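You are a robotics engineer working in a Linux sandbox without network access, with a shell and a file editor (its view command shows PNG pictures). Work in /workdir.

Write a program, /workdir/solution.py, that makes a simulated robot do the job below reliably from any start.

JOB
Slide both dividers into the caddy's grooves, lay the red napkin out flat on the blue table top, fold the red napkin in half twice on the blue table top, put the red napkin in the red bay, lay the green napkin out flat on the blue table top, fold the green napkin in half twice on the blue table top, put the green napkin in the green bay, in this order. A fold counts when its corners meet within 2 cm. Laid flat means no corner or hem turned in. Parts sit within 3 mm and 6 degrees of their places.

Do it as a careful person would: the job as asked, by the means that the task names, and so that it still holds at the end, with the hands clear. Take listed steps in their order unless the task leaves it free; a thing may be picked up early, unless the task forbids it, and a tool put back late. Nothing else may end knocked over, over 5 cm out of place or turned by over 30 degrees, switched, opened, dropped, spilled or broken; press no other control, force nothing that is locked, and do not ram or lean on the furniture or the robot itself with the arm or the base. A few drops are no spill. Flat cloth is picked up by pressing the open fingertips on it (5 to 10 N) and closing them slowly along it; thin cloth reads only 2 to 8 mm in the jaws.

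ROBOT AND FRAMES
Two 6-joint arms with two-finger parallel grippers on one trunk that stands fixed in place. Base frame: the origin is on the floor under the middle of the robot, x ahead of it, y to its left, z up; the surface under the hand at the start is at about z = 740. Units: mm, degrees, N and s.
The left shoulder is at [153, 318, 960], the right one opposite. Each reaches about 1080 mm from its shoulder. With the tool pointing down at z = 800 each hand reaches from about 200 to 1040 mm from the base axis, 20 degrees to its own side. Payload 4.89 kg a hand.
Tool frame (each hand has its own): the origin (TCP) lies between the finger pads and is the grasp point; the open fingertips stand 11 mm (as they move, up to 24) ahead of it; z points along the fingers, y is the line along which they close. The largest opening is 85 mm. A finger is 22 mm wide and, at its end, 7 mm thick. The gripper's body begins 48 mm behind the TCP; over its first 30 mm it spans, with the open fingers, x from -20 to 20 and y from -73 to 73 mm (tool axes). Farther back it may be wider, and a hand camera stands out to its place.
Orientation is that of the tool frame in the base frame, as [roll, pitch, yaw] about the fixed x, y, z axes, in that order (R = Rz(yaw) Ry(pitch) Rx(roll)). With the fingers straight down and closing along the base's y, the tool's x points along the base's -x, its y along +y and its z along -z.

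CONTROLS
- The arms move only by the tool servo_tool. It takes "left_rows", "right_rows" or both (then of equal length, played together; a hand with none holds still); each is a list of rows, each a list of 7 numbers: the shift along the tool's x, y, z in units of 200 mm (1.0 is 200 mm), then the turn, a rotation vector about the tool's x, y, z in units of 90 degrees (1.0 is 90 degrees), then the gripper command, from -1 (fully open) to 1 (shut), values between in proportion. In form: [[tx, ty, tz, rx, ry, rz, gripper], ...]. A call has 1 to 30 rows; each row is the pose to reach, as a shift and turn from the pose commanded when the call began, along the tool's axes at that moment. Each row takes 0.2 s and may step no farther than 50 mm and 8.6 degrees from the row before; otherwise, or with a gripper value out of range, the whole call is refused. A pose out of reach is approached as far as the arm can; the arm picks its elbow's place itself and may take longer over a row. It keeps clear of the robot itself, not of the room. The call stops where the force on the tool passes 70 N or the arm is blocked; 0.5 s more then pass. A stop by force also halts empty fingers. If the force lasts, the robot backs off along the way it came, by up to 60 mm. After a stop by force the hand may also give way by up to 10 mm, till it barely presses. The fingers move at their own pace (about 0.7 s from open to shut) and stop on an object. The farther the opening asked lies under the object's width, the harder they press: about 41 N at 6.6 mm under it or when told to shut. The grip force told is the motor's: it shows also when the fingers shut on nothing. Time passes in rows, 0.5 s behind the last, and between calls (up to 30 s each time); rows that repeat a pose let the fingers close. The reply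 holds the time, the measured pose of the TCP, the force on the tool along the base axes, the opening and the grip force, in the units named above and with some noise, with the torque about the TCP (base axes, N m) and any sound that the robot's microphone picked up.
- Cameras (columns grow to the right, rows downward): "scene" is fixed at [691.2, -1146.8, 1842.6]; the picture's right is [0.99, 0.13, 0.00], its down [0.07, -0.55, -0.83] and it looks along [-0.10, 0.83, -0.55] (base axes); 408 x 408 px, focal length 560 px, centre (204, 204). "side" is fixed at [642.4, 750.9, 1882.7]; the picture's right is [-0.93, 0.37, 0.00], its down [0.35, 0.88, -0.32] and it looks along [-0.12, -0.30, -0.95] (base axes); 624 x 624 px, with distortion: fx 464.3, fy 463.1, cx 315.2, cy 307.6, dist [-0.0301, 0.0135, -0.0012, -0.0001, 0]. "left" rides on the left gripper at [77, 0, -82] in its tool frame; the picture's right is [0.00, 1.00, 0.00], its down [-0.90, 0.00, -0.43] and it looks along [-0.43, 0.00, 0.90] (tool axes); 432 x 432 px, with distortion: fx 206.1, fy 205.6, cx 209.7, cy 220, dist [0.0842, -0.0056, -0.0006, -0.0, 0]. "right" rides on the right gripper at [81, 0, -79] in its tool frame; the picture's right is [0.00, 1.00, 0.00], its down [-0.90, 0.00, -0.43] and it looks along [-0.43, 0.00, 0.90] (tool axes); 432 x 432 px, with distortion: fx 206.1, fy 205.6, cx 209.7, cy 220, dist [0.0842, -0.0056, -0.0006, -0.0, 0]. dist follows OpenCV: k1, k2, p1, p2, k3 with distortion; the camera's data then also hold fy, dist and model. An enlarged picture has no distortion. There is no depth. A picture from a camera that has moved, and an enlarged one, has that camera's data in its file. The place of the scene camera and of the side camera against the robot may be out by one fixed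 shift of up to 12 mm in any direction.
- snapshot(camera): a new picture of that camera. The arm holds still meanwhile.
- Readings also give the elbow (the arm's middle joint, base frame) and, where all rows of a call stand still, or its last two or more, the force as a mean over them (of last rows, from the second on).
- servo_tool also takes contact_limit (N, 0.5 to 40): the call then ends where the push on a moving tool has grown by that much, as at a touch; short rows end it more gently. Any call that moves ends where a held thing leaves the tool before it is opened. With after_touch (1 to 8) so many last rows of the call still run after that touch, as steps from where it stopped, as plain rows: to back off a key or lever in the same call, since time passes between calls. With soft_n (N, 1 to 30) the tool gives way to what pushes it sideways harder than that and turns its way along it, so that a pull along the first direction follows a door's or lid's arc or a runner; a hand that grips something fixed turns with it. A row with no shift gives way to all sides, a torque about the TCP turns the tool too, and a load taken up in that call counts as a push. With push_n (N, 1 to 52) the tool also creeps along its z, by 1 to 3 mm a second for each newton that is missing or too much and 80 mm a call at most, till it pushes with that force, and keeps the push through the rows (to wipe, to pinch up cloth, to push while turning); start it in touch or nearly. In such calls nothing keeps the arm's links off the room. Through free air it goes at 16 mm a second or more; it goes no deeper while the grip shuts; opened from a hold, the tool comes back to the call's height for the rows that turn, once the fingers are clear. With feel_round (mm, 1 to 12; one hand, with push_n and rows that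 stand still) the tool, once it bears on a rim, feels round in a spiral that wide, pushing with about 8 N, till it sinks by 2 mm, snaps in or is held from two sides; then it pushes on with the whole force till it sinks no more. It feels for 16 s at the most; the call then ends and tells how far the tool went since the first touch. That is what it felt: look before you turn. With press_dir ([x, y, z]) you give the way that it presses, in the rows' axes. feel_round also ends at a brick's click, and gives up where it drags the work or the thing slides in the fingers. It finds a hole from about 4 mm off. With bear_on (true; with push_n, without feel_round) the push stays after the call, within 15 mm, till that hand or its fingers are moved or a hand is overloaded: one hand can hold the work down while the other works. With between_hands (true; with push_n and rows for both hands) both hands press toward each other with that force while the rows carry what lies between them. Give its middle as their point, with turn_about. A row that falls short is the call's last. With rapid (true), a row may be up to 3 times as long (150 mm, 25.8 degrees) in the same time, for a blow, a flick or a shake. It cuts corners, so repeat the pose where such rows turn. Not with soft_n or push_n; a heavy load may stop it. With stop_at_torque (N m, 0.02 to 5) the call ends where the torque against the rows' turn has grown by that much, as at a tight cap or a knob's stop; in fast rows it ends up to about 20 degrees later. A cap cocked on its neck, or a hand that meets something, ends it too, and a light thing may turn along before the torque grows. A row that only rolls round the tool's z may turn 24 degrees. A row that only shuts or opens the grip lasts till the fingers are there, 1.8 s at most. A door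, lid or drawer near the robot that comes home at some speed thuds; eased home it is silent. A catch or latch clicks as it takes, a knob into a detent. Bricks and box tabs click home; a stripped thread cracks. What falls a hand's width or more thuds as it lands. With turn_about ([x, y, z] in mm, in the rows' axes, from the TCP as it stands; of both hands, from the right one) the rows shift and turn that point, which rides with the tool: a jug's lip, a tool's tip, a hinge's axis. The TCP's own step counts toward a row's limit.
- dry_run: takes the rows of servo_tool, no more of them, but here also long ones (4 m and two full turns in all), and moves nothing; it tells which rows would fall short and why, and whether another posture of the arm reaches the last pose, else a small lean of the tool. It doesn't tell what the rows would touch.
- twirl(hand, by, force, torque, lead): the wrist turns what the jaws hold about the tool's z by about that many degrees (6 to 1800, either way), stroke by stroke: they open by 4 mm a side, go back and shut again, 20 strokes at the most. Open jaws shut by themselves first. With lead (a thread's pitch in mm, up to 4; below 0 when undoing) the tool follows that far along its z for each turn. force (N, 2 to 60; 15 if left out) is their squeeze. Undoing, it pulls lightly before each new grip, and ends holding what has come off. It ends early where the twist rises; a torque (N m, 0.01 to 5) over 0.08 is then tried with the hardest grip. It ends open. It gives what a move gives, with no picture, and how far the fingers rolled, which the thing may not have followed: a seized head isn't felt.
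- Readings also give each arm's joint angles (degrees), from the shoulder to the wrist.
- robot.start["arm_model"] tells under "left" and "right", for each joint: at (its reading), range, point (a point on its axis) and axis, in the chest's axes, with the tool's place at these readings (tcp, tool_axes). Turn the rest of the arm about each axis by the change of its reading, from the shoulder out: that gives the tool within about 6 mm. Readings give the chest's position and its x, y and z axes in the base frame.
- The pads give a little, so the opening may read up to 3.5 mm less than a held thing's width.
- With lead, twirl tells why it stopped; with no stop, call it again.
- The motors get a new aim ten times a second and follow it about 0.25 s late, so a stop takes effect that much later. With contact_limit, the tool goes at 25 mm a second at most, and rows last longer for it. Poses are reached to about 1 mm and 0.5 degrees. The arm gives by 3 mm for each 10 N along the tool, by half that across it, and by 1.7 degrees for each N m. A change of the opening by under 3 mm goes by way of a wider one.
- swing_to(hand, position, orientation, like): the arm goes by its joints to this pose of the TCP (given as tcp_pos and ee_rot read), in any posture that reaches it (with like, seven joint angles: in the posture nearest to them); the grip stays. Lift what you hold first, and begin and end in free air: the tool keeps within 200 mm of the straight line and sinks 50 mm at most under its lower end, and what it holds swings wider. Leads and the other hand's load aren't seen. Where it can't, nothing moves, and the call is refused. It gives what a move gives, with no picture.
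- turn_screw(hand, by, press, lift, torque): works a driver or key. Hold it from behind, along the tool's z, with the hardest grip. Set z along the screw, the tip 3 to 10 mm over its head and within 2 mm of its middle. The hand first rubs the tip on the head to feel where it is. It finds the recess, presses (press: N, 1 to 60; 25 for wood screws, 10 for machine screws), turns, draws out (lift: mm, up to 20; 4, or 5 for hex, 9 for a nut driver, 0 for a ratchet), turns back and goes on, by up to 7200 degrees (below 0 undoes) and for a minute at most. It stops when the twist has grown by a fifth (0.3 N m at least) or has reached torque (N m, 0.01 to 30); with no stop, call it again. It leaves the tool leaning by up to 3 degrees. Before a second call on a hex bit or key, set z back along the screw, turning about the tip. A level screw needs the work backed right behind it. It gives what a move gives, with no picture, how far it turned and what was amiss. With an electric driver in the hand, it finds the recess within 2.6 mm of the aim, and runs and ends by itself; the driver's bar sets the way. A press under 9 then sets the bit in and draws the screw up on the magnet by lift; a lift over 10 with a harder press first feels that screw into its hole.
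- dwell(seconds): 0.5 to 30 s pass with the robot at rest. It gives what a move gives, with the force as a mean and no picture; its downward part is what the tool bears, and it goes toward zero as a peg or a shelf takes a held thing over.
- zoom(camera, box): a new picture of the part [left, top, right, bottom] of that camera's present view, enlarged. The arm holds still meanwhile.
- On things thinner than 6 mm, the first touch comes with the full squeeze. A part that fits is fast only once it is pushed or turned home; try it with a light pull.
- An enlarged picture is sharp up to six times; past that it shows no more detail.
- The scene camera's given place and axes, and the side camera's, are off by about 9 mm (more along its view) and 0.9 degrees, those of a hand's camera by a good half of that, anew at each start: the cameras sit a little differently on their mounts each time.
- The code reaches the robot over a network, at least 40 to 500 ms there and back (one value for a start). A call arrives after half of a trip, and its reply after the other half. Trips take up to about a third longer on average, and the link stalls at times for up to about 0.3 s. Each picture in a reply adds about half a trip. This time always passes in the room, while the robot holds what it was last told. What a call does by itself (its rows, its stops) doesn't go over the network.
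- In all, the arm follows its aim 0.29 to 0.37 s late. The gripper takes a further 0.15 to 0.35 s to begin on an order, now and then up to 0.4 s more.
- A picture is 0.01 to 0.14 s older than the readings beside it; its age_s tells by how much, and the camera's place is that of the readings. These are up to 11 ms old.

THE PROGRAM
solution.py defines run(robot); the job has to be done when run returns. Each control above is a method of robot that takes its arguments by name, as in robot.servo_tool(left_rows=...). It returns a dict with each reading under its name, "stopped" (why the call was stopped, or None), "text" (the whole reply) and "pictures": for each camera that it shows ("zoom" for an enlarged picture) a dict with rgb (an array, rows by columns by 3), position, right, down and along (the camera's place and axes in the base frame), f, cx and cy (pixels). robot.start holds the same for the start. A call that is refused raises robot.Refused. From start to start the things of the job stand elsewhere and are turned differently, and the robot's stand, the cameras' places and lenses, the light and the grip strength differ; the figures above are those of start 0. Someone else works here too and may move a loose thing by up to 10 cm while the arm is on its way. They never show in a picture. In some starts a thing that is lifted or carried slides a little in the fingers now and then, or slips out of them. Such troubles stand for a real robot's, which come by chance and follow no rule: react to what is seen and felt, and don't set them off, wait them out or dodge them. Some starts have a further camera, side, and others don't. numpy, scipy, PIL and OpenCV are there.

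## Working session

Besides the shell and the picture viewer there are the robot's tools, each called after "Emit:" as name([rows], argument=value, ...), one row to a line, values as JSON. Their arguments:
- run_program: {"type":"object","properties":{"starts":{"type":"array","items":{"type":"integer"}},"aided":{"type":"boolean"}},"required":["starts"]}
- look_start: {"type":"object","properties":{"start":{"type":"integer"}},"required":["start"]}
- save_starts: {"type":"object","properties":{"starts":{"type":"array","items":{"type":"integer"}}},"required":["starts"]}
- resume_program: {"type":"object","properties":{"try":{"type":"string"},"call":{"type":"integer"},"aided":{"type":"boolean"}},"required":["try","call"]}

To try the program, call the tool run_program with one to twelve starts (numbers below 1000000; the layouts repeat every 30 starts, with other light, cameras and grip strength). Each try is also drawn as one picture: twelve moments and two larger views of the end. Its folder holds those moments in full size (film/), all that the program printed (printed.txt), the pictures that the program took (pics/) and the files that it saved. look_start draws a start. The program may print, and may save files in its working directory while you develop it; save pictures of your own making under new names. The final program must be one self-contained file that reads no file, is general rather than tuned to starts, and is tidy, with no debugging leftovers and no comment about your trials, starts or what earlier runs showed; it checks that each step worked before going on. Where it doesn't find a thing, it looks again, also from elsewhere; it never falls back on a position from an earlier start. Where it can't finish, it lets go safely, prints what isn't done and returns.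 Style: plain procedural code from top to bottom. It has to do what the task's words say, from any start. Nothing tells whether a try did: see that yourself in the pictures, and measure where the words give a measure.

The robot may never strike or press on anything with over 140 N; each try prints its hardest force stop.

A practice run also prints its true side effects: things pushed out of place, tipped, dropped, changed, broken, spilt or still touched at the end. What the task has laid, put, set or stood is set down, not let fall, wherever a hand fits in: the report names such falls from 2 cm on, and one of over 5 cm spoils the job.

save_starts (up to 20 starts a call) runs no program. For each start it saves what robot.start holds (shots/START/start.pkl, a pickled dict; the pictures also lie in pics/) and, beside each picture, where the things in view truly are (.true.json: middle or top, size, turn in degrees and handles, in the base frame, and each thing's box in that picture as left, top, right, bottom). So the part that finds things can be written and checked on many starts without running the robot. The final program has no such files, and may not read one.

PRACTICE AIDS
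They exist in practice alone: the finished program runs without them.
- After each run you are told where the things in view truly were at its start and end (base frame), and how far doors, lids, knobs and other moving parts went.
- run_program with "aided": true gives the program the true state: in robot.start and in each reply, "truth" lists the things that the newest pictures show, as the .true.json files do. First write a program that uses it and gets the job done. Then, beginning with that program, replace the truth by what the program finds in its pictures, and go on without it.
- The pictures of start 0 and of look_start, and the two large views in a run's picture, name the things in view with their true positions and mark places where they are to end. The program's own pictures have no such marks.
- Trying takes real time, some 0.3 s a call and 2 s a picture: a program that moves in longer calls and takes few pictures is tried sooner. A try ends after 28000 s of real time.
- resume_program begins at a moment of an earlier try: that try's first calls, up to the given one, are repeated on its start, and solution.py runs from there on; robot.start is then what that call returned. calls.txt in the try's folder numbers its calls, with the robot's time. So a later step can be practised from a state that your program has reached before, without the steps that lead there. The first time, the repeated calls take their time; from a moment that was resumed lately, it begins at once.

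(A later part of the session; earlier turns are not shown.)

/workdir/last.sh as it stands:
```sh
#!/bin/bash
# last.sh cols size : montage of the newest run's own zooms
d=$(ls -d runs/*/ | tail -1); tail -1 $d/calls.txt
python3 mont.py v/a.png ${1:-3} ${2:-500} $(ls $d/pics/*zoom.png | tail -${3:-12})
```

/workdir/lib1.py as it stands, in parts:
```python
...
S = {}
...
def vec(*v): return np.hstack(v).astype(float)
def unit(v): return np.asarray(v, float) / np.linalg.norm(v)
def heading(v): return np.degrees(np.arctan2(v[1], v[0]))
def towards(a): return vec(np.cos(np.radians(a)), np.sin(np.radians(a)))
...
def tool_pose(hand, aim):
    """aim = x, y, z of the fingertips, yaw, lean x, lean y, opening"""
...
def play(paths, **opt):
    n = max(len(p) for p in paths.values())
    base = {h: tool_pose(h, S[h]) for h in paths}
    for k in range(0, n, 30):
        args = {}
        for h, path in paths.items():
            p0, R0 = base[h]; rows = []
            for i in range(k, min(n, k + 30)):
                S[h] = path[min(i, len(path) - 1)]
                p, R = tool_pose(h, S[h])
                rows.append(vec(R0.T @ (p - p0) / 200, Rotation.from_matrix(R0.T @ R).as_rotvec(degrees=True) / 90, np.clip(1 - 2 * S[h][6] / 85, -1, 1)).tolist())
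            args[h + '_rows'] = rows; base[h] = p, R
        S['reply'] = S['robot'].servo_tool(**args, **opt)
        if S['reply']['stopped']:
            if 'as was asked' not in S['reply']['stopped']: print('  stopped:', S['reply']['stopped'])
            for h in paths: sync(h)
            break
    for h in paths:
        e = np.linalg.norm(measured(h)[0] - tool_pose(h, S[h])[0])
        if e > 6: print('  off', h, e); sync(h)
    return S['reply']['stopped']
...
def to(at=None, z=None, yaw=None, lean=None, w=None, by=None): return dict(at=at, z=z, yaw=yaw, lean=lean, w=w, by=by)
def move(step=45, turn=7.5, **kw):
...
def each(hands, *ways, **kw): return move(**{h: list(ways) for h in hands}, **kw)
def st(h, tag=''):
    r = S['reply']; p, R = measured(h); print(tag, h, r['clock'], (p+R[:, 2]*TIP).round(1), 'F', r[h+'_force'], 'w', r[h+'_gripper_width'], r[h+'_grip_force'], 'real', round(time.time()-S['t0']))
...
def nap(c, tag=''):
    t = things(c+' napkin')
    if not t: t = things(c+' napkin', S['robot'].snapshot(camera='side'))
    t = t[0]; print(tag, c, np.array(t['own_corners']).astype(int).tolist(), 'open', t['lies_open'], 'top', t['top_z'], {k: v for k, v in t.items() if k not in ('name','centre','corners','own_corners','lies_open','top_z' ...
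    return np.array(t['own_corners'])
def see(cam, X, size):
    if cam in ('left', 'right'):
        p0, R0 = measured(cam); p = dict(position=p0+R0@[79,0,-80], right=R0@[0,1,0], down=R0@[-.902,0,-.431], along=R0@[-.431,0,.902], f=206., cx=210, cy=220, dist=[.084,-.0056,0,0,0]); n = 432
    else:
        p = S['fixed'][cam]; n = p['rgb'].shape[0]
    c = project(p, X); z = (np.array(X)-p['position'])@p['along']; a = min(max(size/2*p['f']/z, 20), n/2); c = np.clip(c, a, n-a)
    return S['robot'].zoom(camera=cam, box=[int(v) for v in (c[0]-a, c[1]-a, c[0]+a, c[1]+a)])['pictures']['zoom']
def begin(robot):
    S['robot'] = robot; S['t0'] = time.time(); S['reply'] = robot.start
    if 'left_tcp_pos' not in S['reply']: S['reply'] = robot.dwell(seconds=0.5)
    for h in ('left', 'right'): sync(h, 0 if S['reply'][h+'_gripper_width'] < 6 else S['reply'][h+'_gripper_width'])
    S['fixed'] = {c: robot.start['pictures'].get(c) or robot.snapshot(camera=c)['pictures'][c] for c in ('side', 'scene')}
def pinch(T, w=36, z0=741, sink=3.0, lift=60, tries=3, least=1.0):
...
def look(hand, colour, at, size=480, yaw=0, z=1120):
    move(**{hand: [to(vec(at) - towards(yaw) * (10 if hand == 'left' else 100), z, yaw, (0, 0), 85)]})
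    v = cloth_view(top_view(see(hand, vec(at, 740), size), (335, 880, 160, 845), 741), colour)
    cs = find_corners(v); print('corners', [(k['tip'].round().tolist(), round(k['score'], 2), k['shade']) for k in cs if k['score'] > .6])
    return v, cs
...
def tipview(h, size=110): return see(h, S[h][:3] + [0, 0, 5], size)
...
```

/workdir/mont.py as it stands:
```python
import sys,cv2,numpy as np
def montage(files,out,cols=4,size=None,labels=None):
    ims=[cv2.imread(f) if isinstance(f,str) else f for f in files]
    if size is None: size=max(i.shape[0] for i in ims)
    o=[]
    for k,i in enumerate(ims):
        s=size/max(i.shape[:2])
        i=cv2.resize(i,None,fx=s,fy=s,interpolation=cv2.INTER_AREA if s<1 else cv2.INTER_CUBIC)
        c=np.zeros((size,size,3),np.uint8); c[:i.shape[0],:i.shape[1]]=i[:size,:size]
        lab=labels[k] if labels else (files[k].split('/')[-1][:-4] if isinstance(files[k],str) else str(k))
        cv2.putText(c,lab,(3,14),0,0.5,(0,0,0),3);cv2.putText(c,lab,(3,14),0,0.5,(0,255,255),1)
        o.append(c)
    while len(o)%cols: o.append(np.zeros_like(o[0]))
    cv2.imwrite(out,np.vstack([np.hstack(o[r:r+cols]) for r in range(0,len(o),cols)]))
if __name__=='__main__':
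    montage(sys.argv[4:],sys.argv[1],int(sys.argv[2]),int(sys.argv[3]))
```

Emit:
resume_program(try="runs/016_start0", call=76, aided=true)

```text
start 0: the program ran to its end; ended at 181 s after 24 calls; force stops 0; side effects: none; picture: runs/019_start0/film.png
truly, at the start (base frame, mm): divider middle [576.0, 360.0, 766.0], turned -58.0 degrees; divider middle [692.0, 323.0, 766.0], turned -92.0 degrees; red napkin middle [475.0, 701.0, 759.0], its own corners [[462.0, 781.0, 741.0], [390.0, 681.0, 764.0], [434.0, 593.0, 741.0], [567.0, 773.0, 741.0]], 31% lying open; blue table top top [608.0, 380.0, 740.0], turned -90.0 degrees; red bay top [463.0, 45.0, 746.0], turned -90.0 degrees; green napkin middle [695.0, 690.0, 757.0], its own corners [[692.0, 796.0, 759.0], [682.0, 703.0, 741.0], [690.0, 562.0, 741.0], [730.0, 737.0, 741.0]], 25% lying open; green bay top [715.0, 45.0, 746.0], turned -90.0 degrees; table caddy middle [589.0, 45.0, 762.0], turned -90.0 degrees
truly, at the end (base frame, mm): divider middle [567.0, 45.0, 772.0], turned -90.0 degrees; divider middle [612.0, 46.0, 772.0], turned -90.0 degrees; red napkin middle [660.0, 340.0, 742.0], its own corners [[602.0, 182.0, 741.0], [575.0, 482.0, 741.0], [573.0, 484.0, 741.0], [613.0, 185.0, 756.0]], 50% lying open; blue table top top [608.0, 380.0, 740.0], turned -90.0 degrees; red bay top [463.0, 45.0, 746.0], turned -90.0 degrees; green napkin middle [695.0, 690.0, 757.0], its own corners [[692.0, 796.0, 759.0], [682.0, 703.0, 741.0], [690.0, 562.0, 741.0], [730.0, 737.0, 741.0]], 25% lying open; green bay top [715.0, 45.0, 746.0], turned -90.0 degrees; table caddy middle [589.0, 45.0, 762.0], turned -90.0 degrees; light switch rocker middle [884.0, -200.0, 1143.0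], turned to 7.0 degrees (shut -7.0, open 7.0)
truly, parts that move: light switch rocker turns from -7 (shut) to 7 (open) degrees: 7 at the start, 7 to 7 on the way, 7 at the end
 red [[716, 206, 741], [713, 491, 741], [407, 494, 741], [420, 196, 757]] open 0.96 top 757.0 
 red [[716, 206, 741], [713, 491, 741], [407, 494, 741], [420, 196, 757]] open 0.96 top 757.0 
 red [[723, 200, 742], [713, 491, 741], [408, 491, 741], [422, 196, 757]] open 0.94 top 757.0 
corners [([411.0, 486.0], np.float64(0.91), 2), ([425.0, 188.0], np.float64(0.89), 1), ([713.0, 488.0], np.float64(0.88), 1), ([727.0, 200.0], np.float64(0.82), 0)]
 red [[723, 200, 742], [713, 491, 741], [408, 491, 741], [422, 196, 757]] open 0.94 top 757.0 
down left 153.7 [561.9 477.5 740. ] F [0.0, -0.5, 10.3] w 36.7 1.5 real 42
down right 153.7 [571.6 210.9 740. ] F [-1.3, -1.3, 7.0] w 36.4 0.4 real 42
shut left 162.9 [562.3 477.6 741.3] F [-0.3, 0.5, 5.1] w 2.0 40.9 real 68
shut right 162.9 [572.2 211.4 741.3] F [-0.8, -1.8, 7.7] w 2.2 41.1 real 68
 left 165.2 [561.7 477.4 897.3] F [-0.1, 0.2, -0.6] w 2.0 41.4 real 78
 right 165.2 [572.3 210.4 897.6] F [0.5, 1.7, -0.4] w 1.4 40.9 real 78
 red [[567, 190, 763], [569, 489, 759], [553, 498, 759], [534, 205, 773]] open 0.09 top 912.0 
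 left 170.0 [711.1 477.4 744.4] F [0.3, -0.8, 0.4] w 2.0 41.0 real 98
 right 170.0 [721.1 210.6 745.3] F [-0.6, -0.5, 0.3] w 1.4 40.8 real 98
 red [[591, 184, 741], [576, 487, 741], [573, 493, 741], [590, 192, 758]] open 0.48 top 760.0 
corners [([727.0, 499.0], np.float64(0.93), 2), ([574.0, 483.0], np.float64(0.91), 2), ([607.0, 181.0], np.float64(0.91), 0)]
 red [[602, 182, 741], [575, 482, 741], [573, 484, 741], [613, 185, 756]] open 0.5 top 756.0
```

```bash
cd /workdir && ./last.sh 3 560 5
```

```text
100 181.0 s zoom
```

View /workdir/v/a.png

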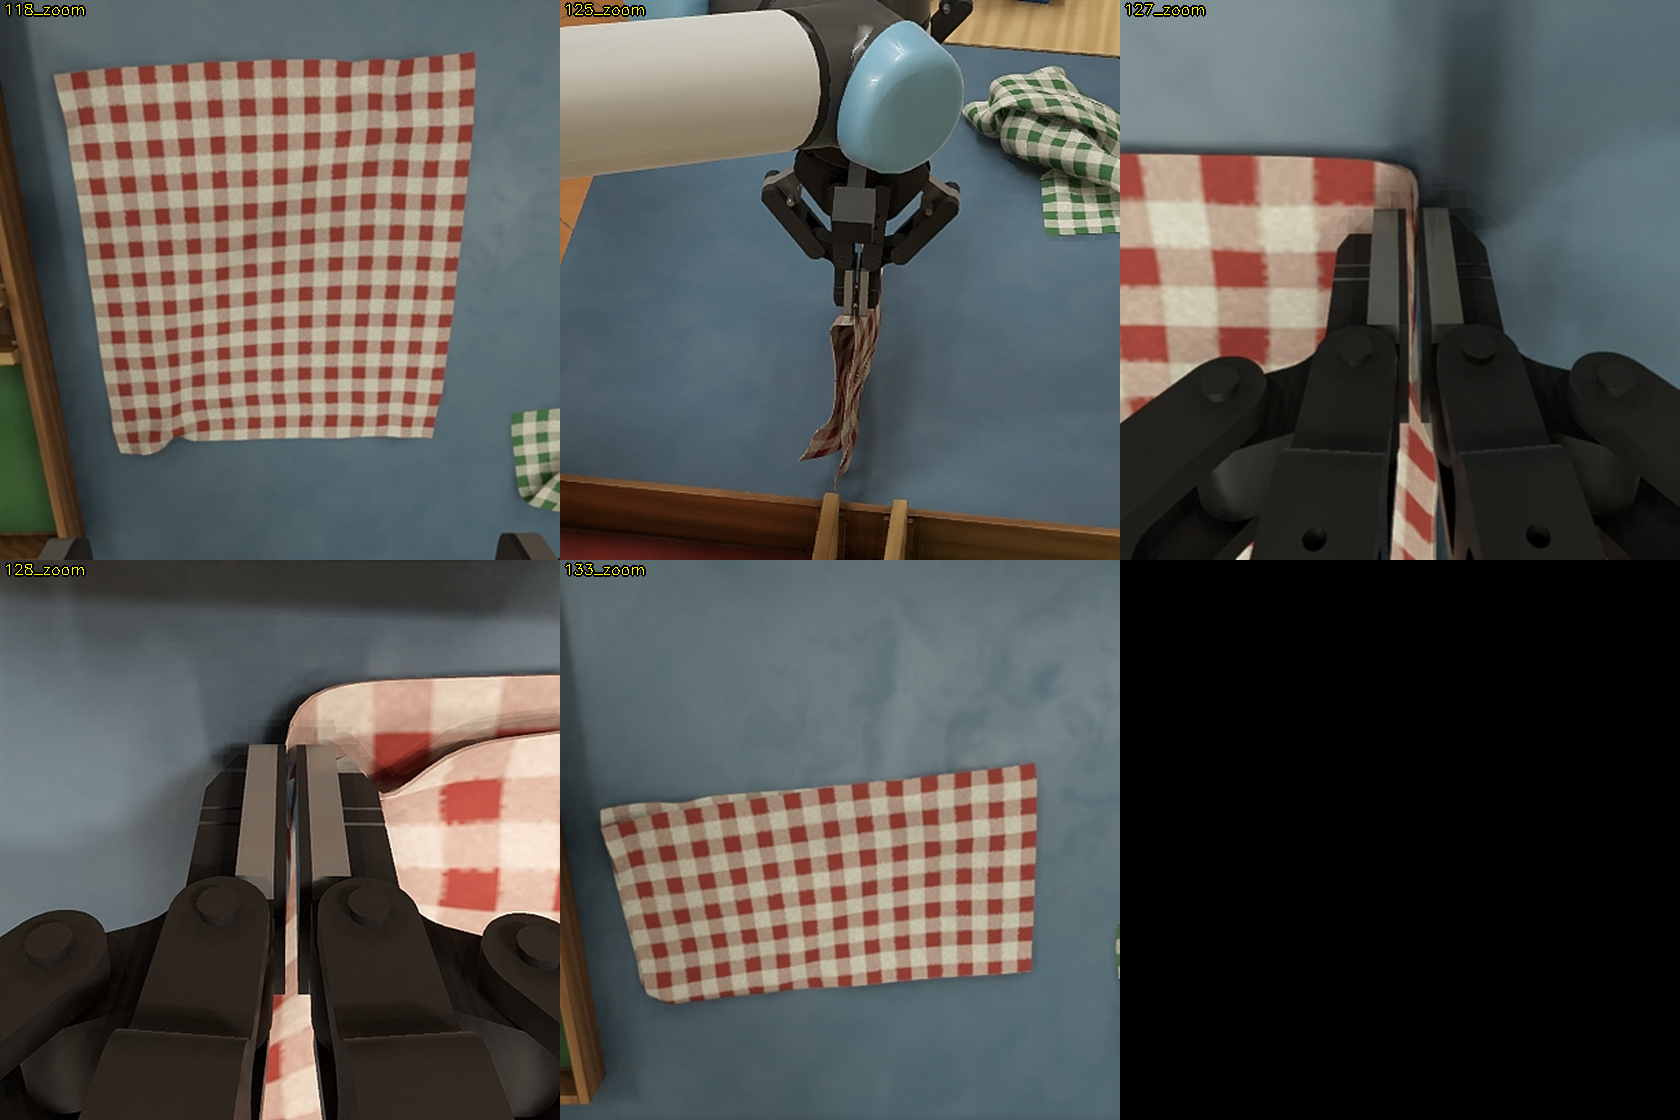

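```bash
cd /workdir && for d in 004 005 011 012 013; do echo $d $(ls runs/${d}_start0/pics | grep zoom.png | tr '\n' ' '); done; python3 mont.py v/a.png 3 600 $(ls runs/004_start0/pics/*zoom.png | tail -3) $(ls runs/012_start0/pics/*zoom.png | tail -3)
```

```text
004 036_zoom.png 037_zoom.png 039_zoom.png 043_zoom.png 044_zoom.png 045_zoom.png
005 043_zoom.png
011 048_zoom.png 059_zoom.png 069_zoom.png 078_zoom.png
012 034_zoom.png 046_zoom.png 053_zoom.png 058_zoom.png 064_zoom.png 071_zoom.png
013 048_zoom.png 053_zoom.png 056_zoom.png 058_zoom.png 063_zoom.png 065_zoom.png 067_zoom.png 072_zoom.png 074_zoom.png 077_zoom.png
```

View /workdir/v/a.png

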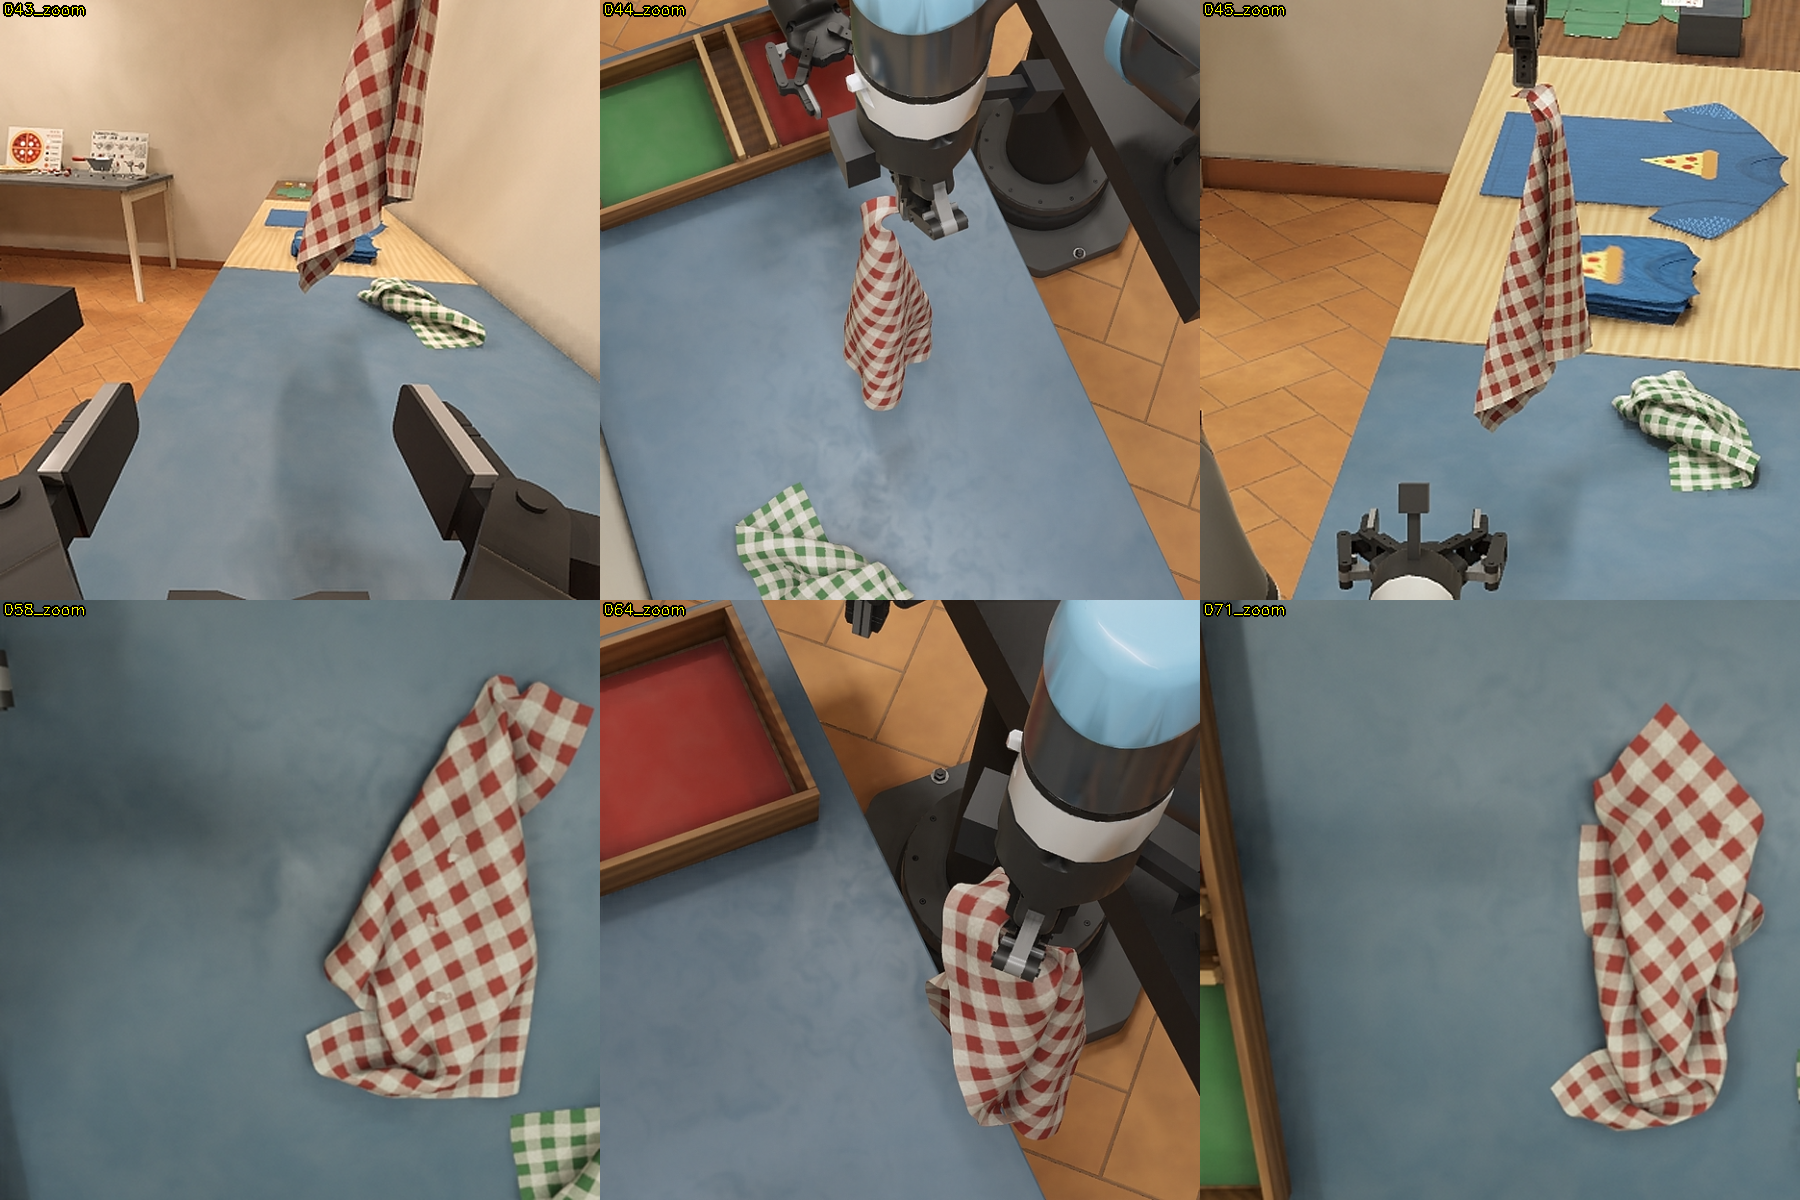

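```bash
cd /workdir && cat > e.py <<'E'
def run(robot):
    begin(robot); col = 'red'; H = ('left',)
    c = nap(col)[:, :2]
    L, R = (c[1] + c[2]) / 2, c[0]; d = unit(L - R); a = heading(d) - 90
    mid = (L + R) / 2 + 70 * towards(a)
    pinch({'left': (mid, a)}, w=50, least=2.0)
    each(H, to(by=(0, 0, 160)), step=20); st('left'); nap(col)
    see('scene', (650, 340, 820), 300); see('side', (650, 340, 820), 300)
    each(H, to(by=(0, -30, 0)), to(by=(0, 0, -20)), to(by=(0, 40, -20)), to(by=(0, 115, -108)), to(by=(0, 25, -3)), step=15); st('left'); nap(col)
    see('scene', (650, 420, 760), 300)
    each(H, to(w=20), to(), to(by=(0, 6, 3)), to(by=(0, 25, 2)), to(by=(0, 0, 50)), step=8)
    v, cs = look('left', col, (650, 430), 300); c = nap(col)[:, :2]
E
cat lib1.py per0.py e.py > solution.py
```

```text
(no output)
```

Emit:
resume_program(try="runs/019_start0", call=100, aided=true)

```text
start 0: the program ran to its end; ended at 202 s after 13 calls; force stops 0; side effects: none; picture: runs/020_start0/film.png
truly, at the start (base frame, mm): divider middle [576.0, 360.0, 766.0], turned -58.0 degrees; divider middle [692.0, 323.0, 766.0], turned -92.0 degrees; red napkin middle [475.0, 701.0, 759.0], its own corners [[462.0, 781.0, 741.0], [390.0, 681.0, 764.0], [434.0, 593.0, 741.0], [567.0, 773.0, 741.0]], 31% lying open; blue table top top [608.0, 380.0, 740.0], turned -90.0 degrees; red bay top [463.0, 45.0, 746.0], turned -90.0 degrees; green napkin middle [695.0, 690.0, 757.0], its own corners [[692.0, 796.0, 759.0], [682.0, 703.0, 741.0], [690.0, 562.0, 741.0], [730.0, 737.0, 741.0]], 25% lying open; green bay top [715.0, 45.0, 746.0], turned -90.0 degrees; table caddy middle [589.0, 45.0, 762.0], turned -90.0 degrees
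truly, at the end (base frame, mm): divider middle [567.0, 45.0, 772.0], turned -90.0 degrees; divider middle [612.0, 46.0, 772.0], turned -90.0 degrees; red napkin middle [661.0, 439.0, 745.0], its own corners [[604.0, 349.0, 750.0], [602.0, 349.0, 741.0], [573.0, 381.0, 742.0], [628.0, 375.0, 760.0]], 28% lying open; blue table top top [608.0, 380.0, 740.0], turned -90.0 degrees; red bay top [463.0, 45.0, 746.0], turned -90.0 degrees; green napkin middle [695.0, 690.0, 757.0], its own corners [[692.0, 796.0, 759.0], [682.0, 703.0, 741.0], [690.0, 562.0, 741.0], [730.0, 737.0, 741.0]], 25% lying open; green bay top [715.0, 45.0, 746.0], turned -90.0 degrees; table caddy middle [589.0, 45.0, 762.0], turned -90.0 degrees; light switch rocker middle [884.0, -200.0, 1143.0], turned to 7.0 degrees (shut -7.0, open 7.0)
truly, parts that move: light switch rocker turns from -7 (shut) to 7 (open) degrees: 7 at the start, 7 to 7 on the way, 7 at the end
 red [[602, 182, 741], [575, 482, 741], [573, 484, 741], [613, 185, 756]] open 0.5 top 756.0 
down left 185.2 [660.  337.9 738.4] F [-2.0, -0.1, 7.1] w 49.8 0.6 real 6
shut left 188.4 [659.5 338.4 741.6] F [-0.2, 1.0, 7.4] w 2.4 40.6 real 16
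 left 190.7 [658.4 339.1 898.5] F [1.1, 0.4, -1.4] w 2.4 41.0 real 23
 red [[607, 304, 763], [592, 336, 762], [580, 330, 778], [635, 293, 779]] open 0.11 top 923.0 
 left 195.7 [658.  488.9 747.4] F [0.0, -0.3, 0.7] w 2.4 41.1 real 43
 red [[602, 346, 747], [601, 349, 741], [573, 382, 742], [631, 357, 762]] open 0.25 top 784.0 
corners [([607.0, 346.0], np.float64(0.88), 0), ([733.0, 519.0], np.float64(0.71), 1), ([576.0, 380.0], np.float64(0.68), 2), ([587.0, 518.0], np.float64(0.68), 0)]
 red [[604, 349, 750], [602, 349, 741], [573, 381, 742], [628, 375, 760]] open 0.28 top 771.0
```

```bash
cd /workdir && ./last.sh 4 450 4
```

```text
113 202.0 s zoom
```

View /workdir/v/a.png

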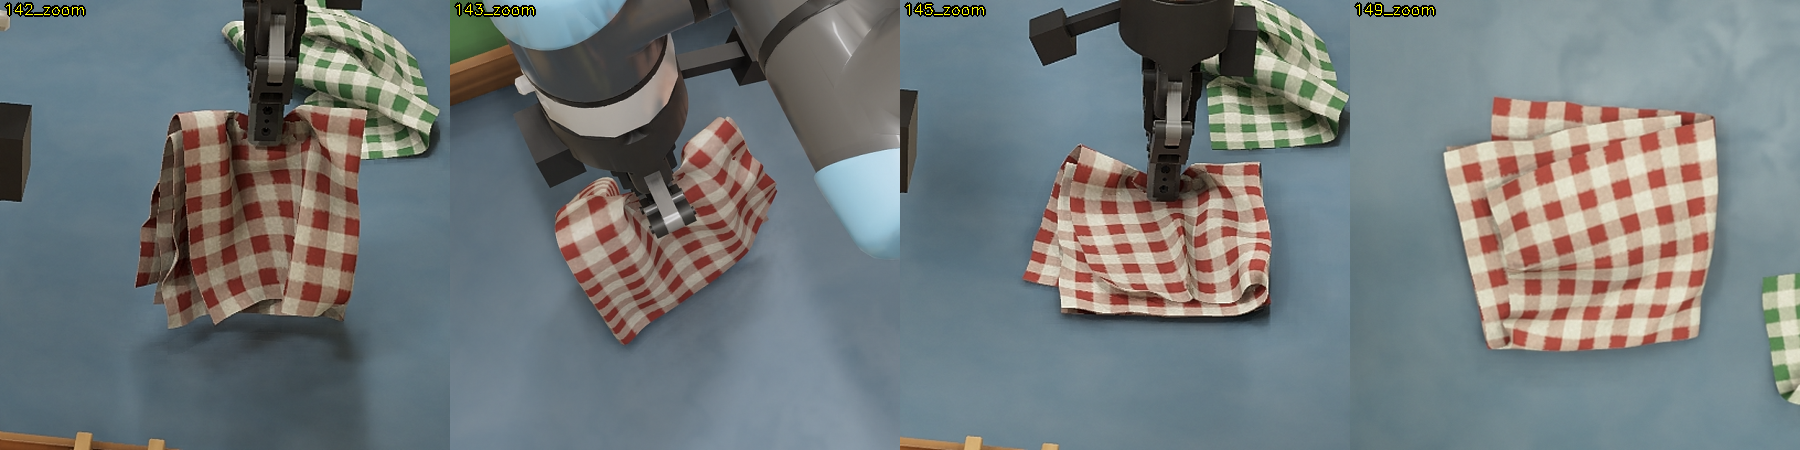

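```bash
cd /workdir && sed -n 77,100p runs/019_start0/calls.txt | tr '\n' ';'; cat > e.py <<'E'
def run(robot):
    begin(robot); col = 'red'; H = ('left', 'right')
    move(left=[to((560, 600), 1000)])
    c = nap(col); d = towards(45); tip = c[3][:2] - 4 * d
    move(right=[to(tip + 8 * d, 800, -45, w=0), to(z=765)])
    move(right=[to(z=738)], step=6); st('right'); nap(col)
    robot.dwell(seconds=5)
    move(right=[to(z=790)], step=15); nap(col)
    move(right=[to(tip + 28 * d), to(z=760)])
    move(right=[to(z=736)], step=6); st('right'); nap(col)
    move(right=[to(z=790)], step=15); c = nap(col)[:, :2]
    L, R = (c[1] + c[2]) / 2, (c[0] + c[3]) / 2 - [4, 0]; d = unit(L - R); a = heading(d) - 90
    pinch({'left': (L - 14 * d, a - 90), 'right': (R + 14 * d, a + 90)}, w=36)
    each(H, to(by=(0, 0, 160)), step=20); st('left'); st('right'); nap(col)
    each(H, to(by=(30, 0, 0)), to(by=(0, 0, -20)), to(by=(-40, 0, -20)), to(by=(-115, 0, -110)), to(by=(-25, 0, -3)), step=15); st('left'); st('right'); nap(col)
    each(H, to(w=20), to(), to(by=(-6, 0, 3)), to(by=(-25, 0, 2)), to(by=(0, 0, 50)), step=8)
    move(right=[to((500, -50), 1000, 0)])
    v, cs = look('left', col, (490, 350), 400); c = nap(col)[:, :2]
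    L, R = (c[1] + c[2]) / 2, (c[0] + c[3]) / 2; d = unit(L - R); a = heading(d) - 90; mid = (L + R) / 2
    pinch({'left': (mid - 134 * towards(a), a), 'right': (mid - 14 * towards(a), a + 180)}, w=50, least=1.5)
    each(H, to(by=(0, 0, 160)), step=20); st('left'); st('right'); nap(col)
    see('scene', (490, 340, 820), 300); see('side', (490, 340, 820), 300)
    each(H, to(by=(0, 30, 0)), to(by=(0, 0, -20)), to(by=(0, -40, -20)), to(by=(0, -105, -108)), to(by=(0, -15, -3)), step=15); st('left'); st('right'); nap(col)
    see('side', (490, 280, 760), 300)
    each(H, to(w=20), to(), to(by=(0, -6, 3)), to(by=(0, -20, 2)), to(by=(0, 0, 60)), step=8)
    move(right=[to((600, -50), 1000)])
    v, cs = look('left', col, (490, 280), 300); c = nap(col)[:, :2]
E
cat lib1.py per0.py e.py > solution.py
```

```text
77 124.4 s snapshot;78 124.6 s snapshot;79 126.7 s servo_tool;80 130.1 s servo_tool;81 133.1 s servo_tool;82 134.4 s servo_tool;83 137.9 s servo_tool;84 141.0 s servo_tool;85 142.1 s servo_tool;86 145.5 s servo_tool;87 147.6 s servo_tool;88 147.6 s zoom;89 152.4 s servo_tool;90 153.7 s servo_tool;91 162.9 s servo_tool;92 165.2 s servo_tool;93 165.3 s zoom;94 170.0 s servo_tool;95 170.1 s zoom;96 170.2 s zoom;97 174.1 s servo_tool;98 177.7 s servo_tool;99 180.9 s servo_tool;100 181.0 s zoom;
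```

Emit:
resume_program(try="runs/019_start0", call=85, aided=true)

```text
start 0: the program ran to its end; ended at 236 s after 36 calls; force stops 1, the hardest at 70 N; side effects: none; picture: runs/021_start0/film.png
truly, at the start (base frame, mm): divider middle [576.0, 360.0, 766.0], turned -58.0 degrees; divider middle [692.0, 323.0, 766.0], turned -92.0 degrees; red napkin middle [475.0, 701.0, 759.0], its own corners [[462.0, 781.0, 741.0], [390.0, 681.0, 764.0], [434.0, 593.0, 741.0], [567.0, 773.0, 741.0]], 31% lying open; blue table top top [608.0, 380.0, 740.0], turned -90.0 degrees; red bay top [463.0, 45.0, 746.0], turned -90.0 degrees; green napkin middle [695.0, 690.0, 757.0], its own corners [[692.0, 796.0, 759.0], [682.0, 703.0, 741.0], [690.0, 562.0, 741.0], [730.0, 737.0, 741.0]], 25% lying open; green bay top [715.0, 45.0, 746.0], turned -90.0 degrees; table caddy middle [589.0, 45.0, 762.0], turned -90.0 degrees
truly, at the end (base frame, mm): divider middle [567.0, 45.0, 772.0], turned -90.0 degrees; divider middle [612.0, 46.0, 772.0], turned -90.0 degrees; red napkin middle [476.0, 270.0, 746.0], its own corners [[548.0, 328.0, 741.0], [546.0, 342.0, 741.0], [539.0, 355.0, 742.0], [535.0, 352.0, 741.0]], 26% lying open; blue table top top [608.0, 380.0, 740.0], turned -90.0 degrees; red bay top [463.0, 45.0, 746.0], turned -90.0 degrees; green napkin middle [695.0, 690.0, 757.0], its own corners [[692.0, 796.0, 759.0], [682.0, 703.0, 741.0], [690.0, 562.0, 741.0], [730.0, 737.0, 741.0]], 25% lying open; green bay top [715.0, 45.0, 746.0], turned -90.0 degrees; table caddy middle [589.0, 45.0, 762.0], turned -90.0 degrees; light switch rocker middle [884.0, -200.0, 1143.0], turned to 7.0 degrees (shut -7.0, open 7.0)
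truly, parts that move: light switch rocker turns from -7 (shut) to 7 (open) degrees: 7 at the start, 7 to 7 on the way, 7 at the end
  740.1] F [-2.1, 0.2, 7.2] w 36.1 0.9 real 40
down right 165.5 [569.  212.8 740.1] F [-0.8, -1.2, 6.5] w 36.0 0.1 real 40
shut left 169.0 [562.1 475.9 741.3] F [-1.5, -0.3, 7.3] w 2.2 40.9 real 49
shut right 169.0 [568.8 212.8 741.2] F [-0.2, -0.9, 5.3] w 1.9 40.3 real 49
 left 171.3 [561.3 476.4 898.3] F [-0.1, -0.1, -0.4] w 2.2 40.8 real 57
 right 171.3 [568.2 212.7 898.1] F [0.1, -0.7, -0.1] w 1.9 40.9 real 57
 red [[580, 192, 762], [575, 491, 760], [561, 500, 760], [546, 206, 767]] open 0.09 top 912.0 
 left 176.0 [411.6 475.7 744.3] F [0.7, -0.6, 0.2] w 2.2 40.5 real 76
 right 176.0 [419.  212.  745.9] F [-0.7, 0.4, 0.4] w 1.9 40.7 real 76
 red [[556, 195, 741], [549, 495, 741], [544, 503, 741], [553, 200, 741]] open 0.5 top 759.0 
corners [([401.0, 495.0], np.float64(0.93), 1), ([410.0, 191.0], np.float64(0.93), 0), ([560.0, 196.0], np.float64(0.88), 0)]
 red [[556, 195, 741], [550, 495, 741], [545, 503, 741], [553, 200, 741]] open 0.51 top 752.0 
down left 194.9 [418.5 343.1 738.2] F [-0.4, -0.3, 3.5] w 50.2 1.9 real 104
down right 194.9 [537.4 349.1 738.8] F [0.4, 1.1, 4.9] w 49.9 0.5 real 104
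shut left 208.5 [419.  343.5 742.2] F [3.9, 0.2, -1.2] w 6.9 5.6 real 163
shut right 208.5 [536.9 349.8 742.2] F [-2.3, 1.0, 4.8] w 8.3 16.6 real 163
  stopped: stopped in row 2 (left hand): the force on the tool passed its limit at 70 N (the readings are from after the stop); the commanded pose is now the measured one
again left 211.0 [419.8 343.5 742.2] F [2.2, 1.3, 1.6] w 1.3 37.5 real 175
again right 211.0 [535.7 350.  742.9] F [-1.5, -0.1, 1.1] w 8.1 15.3 real 175
down left 216.8 [418.  345.2 736.8] F [-1.8, 0.1, 12.3] w 56.6 2.6 real 202
shut left 220.5 [416.9 345.6 741.8] F [3.2, 1.1, 4.9] w 2.4 41.4 real 222
 left 222.8 [416.  345.  898.1] F [2.6, 0.0, -0.5] w 2.4 41.3 real 238
 right 222.8 [534.7 349.7 902.7] F [-2.6, -0.6, -0.8] w 8.1 15.6 real 238
 red [[546, 341, 771], [551, 361, 783], [541, 361, 763], [535, 358, 763]] open 0.07 top 921.0 
 left 227.7 [417.3 217.7 748. ] F [1.3, 0.7, 4.8] w 2.4 40.6 real 272
 right 227.7 [535.5 220.3 752.4] F [-2.2, 0.3, 1.4] w 8.1 15.5 real 272
 red [[548, 329, 741], [545, 343, 741], [538, 356, 742], [534, 352, 741]] open 0.23 top 772.0 
  off left 59.7368784793524
  off right 52.00028550092044
corners [([396.0, 339.0], np.float64(0.92), 1), ([404.0, 194.0], np.float64(0.88), 1), ([555.0, 196.0], np.float64(0.82), 1)]
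 red [[548, 328, 741], [546, 342, 741], [539, 355, 742], [535, 352, 741]] open 0.26 top 760.0
```

```bash
cd /workdir && ./last.sh 5 380 5
```

```text
121 235.6 s zoom
```

View /workdir/v/a.png

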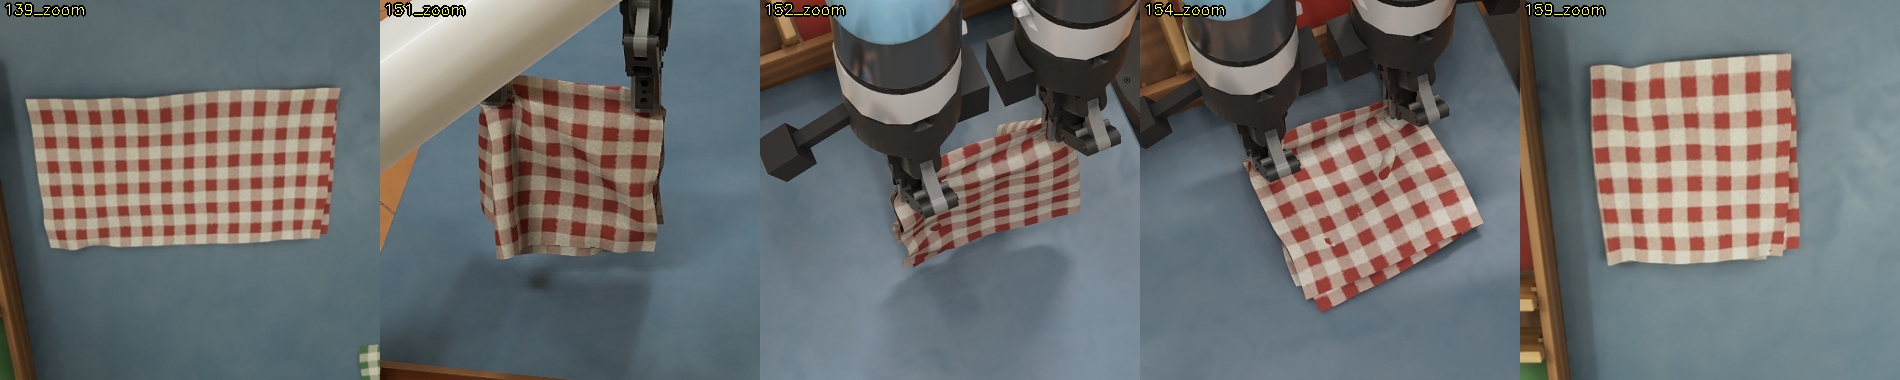

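```bash
cd /workdir && head -12 runs/021_start0/printed.txt; sed -n 86,122p runs/021_start0/calls.txt | tr '\n' ';'; python3 mont.py v/a.png 2 900 runs/021_start0/pics/152_zoom.png runs/021_start0/pics/159_zoom.png
```

```text
 red [[723, 200, 742], [713, 491, 741], [408, 491, 741], [422, 196, 757]] open 0.94 top 757.0 
 right 148.2 [425.3 199.6 741. ] F [-0.5, -1.2, 6.2] w 0.1 29.3 real 10
 red [[723, 200, 742], [713, 491, 741], [408, 491, 741], [419, 193, 740]] open 0.95 top 753.0 
 red [[723, 200, 742], [713, 491, 741], [408, 491, 741], [422, 196, 757]] open 0.94 top 757.0 
 right 157.8 [439.7 213.6 740.9] F [-2.0, 0.1, 10.5] w 0.1 28.9 real 30
 red [[723, 200, 742], [713, 491, 741], [408, 491, 741], [419, 193, 744]] open 0.95 top 753.0 
 red [[723, 200, 742], [713, 491, 741], [408, 491, 741], [422, 196, 756]] open 0.94 top 756.0 
down left 165.5 [561.8 476.  740.1] F [-2.1, 0.2, 7.2] w 36.1 0.9 real 40
down right 165.5 [569.  212.8 740.1] F [-0.8, -1.2, 6.5] w 36.0 0.1 real 40
shut left 169.0 [562.1 475.9 741.3] F [-1.5, -0.3, 7.3] w 2.2 40.9 real 49
shut right 169.0 [568.8 212.8 741.2] F [-0.2, -0.9, 5.3] w 1.9 40.3 real 49
 left 171.3 [561.3 476.4 898.3] F [-0.1, -0.1, -0.4] w 2.2 40.8 real 57
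86 142.2 s snapshot;87 142.3 s snapshot;88 143.2 s servo_tool;89 146.5 s servo_tool;90 148.2 s servo_tool;91 153.8 s dwell;92 155.3 s servo_tool;93 156.3 s servo_tool;94 157.8 s servo_tool;95 159.3 s servo_tool;96 164.2 s servo_tool;97 165.5 s servo_tool;98 169.0 s servo_tool;99 171.3 s servo_tool;100 176.0 s servo_tool;101 180.1 s servo_tool;102 184.2 s servo_tool;103 187.3 s servo_tool;104 187.4 s zoom;105 193.6 s servo_tool;106 194.9 s servo_tool;107 208.5 s servo_tool;108 211.0 s servo_tool;109 213.7 s servo_tool;110 214.8 s servo_tool;111 216.8 s servo_tool;112 220.5 s servo_tool;113 222.8 s servo_tool;114 222.8 s zoom;115 222.9 s zoom;116 227.7 s servo_tool;117 227.8 s zoom;118 230.8 s servo_tool;119 233.1 s servo_tool;120 235.6 s servo_tool;121 235.6 s zoom;
```

View /workdir/v/a.png

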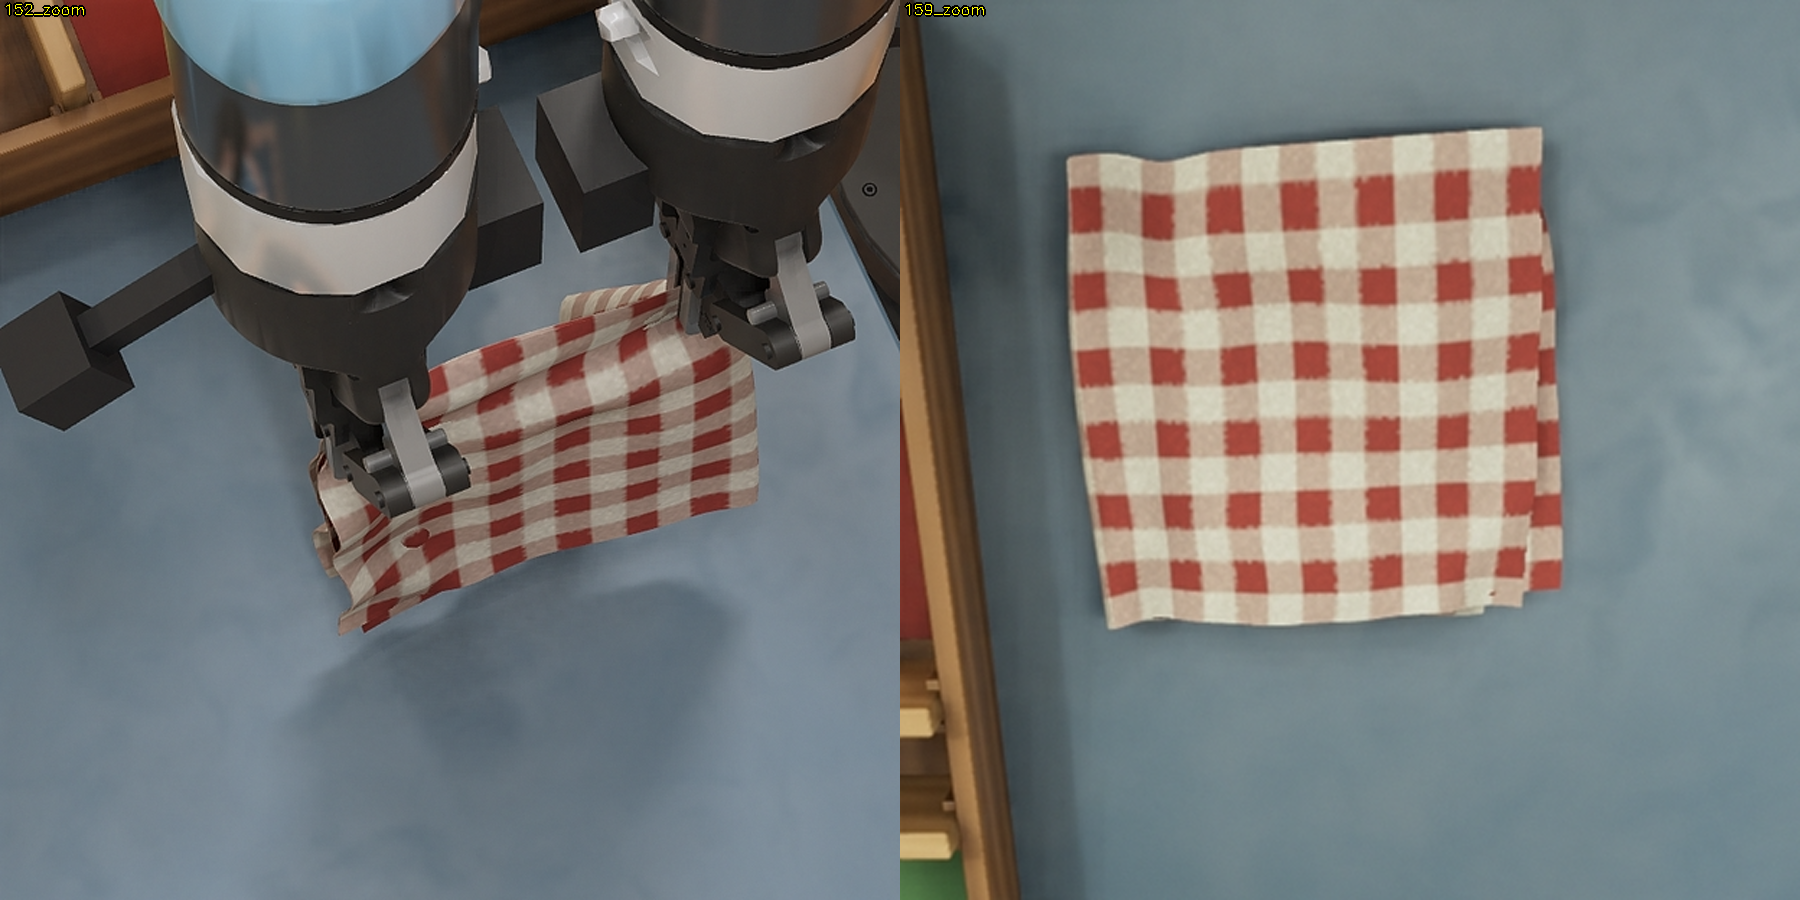

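```bash
cd /workdir && python3 - <<'E'
s=open('lib1.py').read()
s=s.replace("""        S['reply'] = S['robot'].servo_tool(**args, **opt)
""","""        t0 = S['reply']['clock']
        S['reply'] = S['robot'].servo_tool(**args, **opt)
        if S.get('verbose') or S['reply']['clock'] - t0 > len(rows) * .2 + 3 or 'short' in S['reply']['text']: print('   text', len(rows), round(S['reply']['clock'] - t0, 1), S['reply']['text'].split('clock')[0][:400].replace('\\n', ' '))
""")
open('lib1.py','w').write(s)
E
cat > e.py <<'E'
def dry(aims):
    args = {}
    for h, a in aims.items():
        p0, R0 = tool_pose(h, S[h]); p, R = tool_pose(h, vec(a))
        args[h + '_rows'] = [vec(R0.T @ (p - p0) / 200, Rotation.from_matrix(R0.T @ R).as_rotvec(degrees=True) / 90, np.clip(1 - 2 * a[6] / 85, -1, 1)).tolist()]
    return S['robot'].dry_run(**args)['text']
def run(robot):
    begin(robot); col = 'red'; H = ('left', 'right')
    c = nap(col)[:, :2]
    move(left=[to((400, 345), 820, 0, w=50)], right=[to((560, 345), 820, 180, w=50)])
    print(S['reply']['text'])
    for gap in (150, 140, 130, 120, 110):
        for z in (741, 900):
            print(gap, z, dry({'left': (480 - gap / 2, 345, z, 0, 0, 0, 50), 'right': (480 + gap / 2, 345, z, 180, 0, 0, 50)})[:400])
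    for gap in (130, 120, 110):
        print('lean', gap, dry({'left': (480 - gap / 2, 345, z, 0, 7, 0, 50), 'right': (480 + gap / 2, 345, z, 180, -7, 0, 50)})[:400])
    S['verbose'] = 1
    L, R = (c[1] + c[2]) / 2, (c[0] + c[3]) / 2; d = unit(L - R); a = heading(d) - 90; mid = (L + R) / 2 + 4 * d
    pinch({'left': (mid - 144 * towards(a), a), 'right': (mid - 6 * towards(a), a + 180)}, w=50, least=1.5); nap(col)
    for h in H: tipview(h)
    each(H, to(by=(0, 0, 160)), step=20); st('left'); st('right'); nap(col)
    for h in H: tipview(h)
    each(H, to(by=(0, 30, 0)), to(by=(0, 0, -20)), to(by=(0, -40, -20)), to(by=(0, -105, -108)), to(by=(0, -15, -3)), step=15); st('left'); st('right'); nap(col)
    each(H, to(w=20), to(), to(by=(0, -6, 3)), to(by=(0, -20, 2)), to(by=(0, 0, 60)), step=8)
    move(right=[to((600, -50), 1000)])
    v, cs = look('left', col, (490, 280), 300); c = nap(col)[:, :2]
E
cat lib1.py per0.py e.py > solution.py
```

```text
(no output)
```

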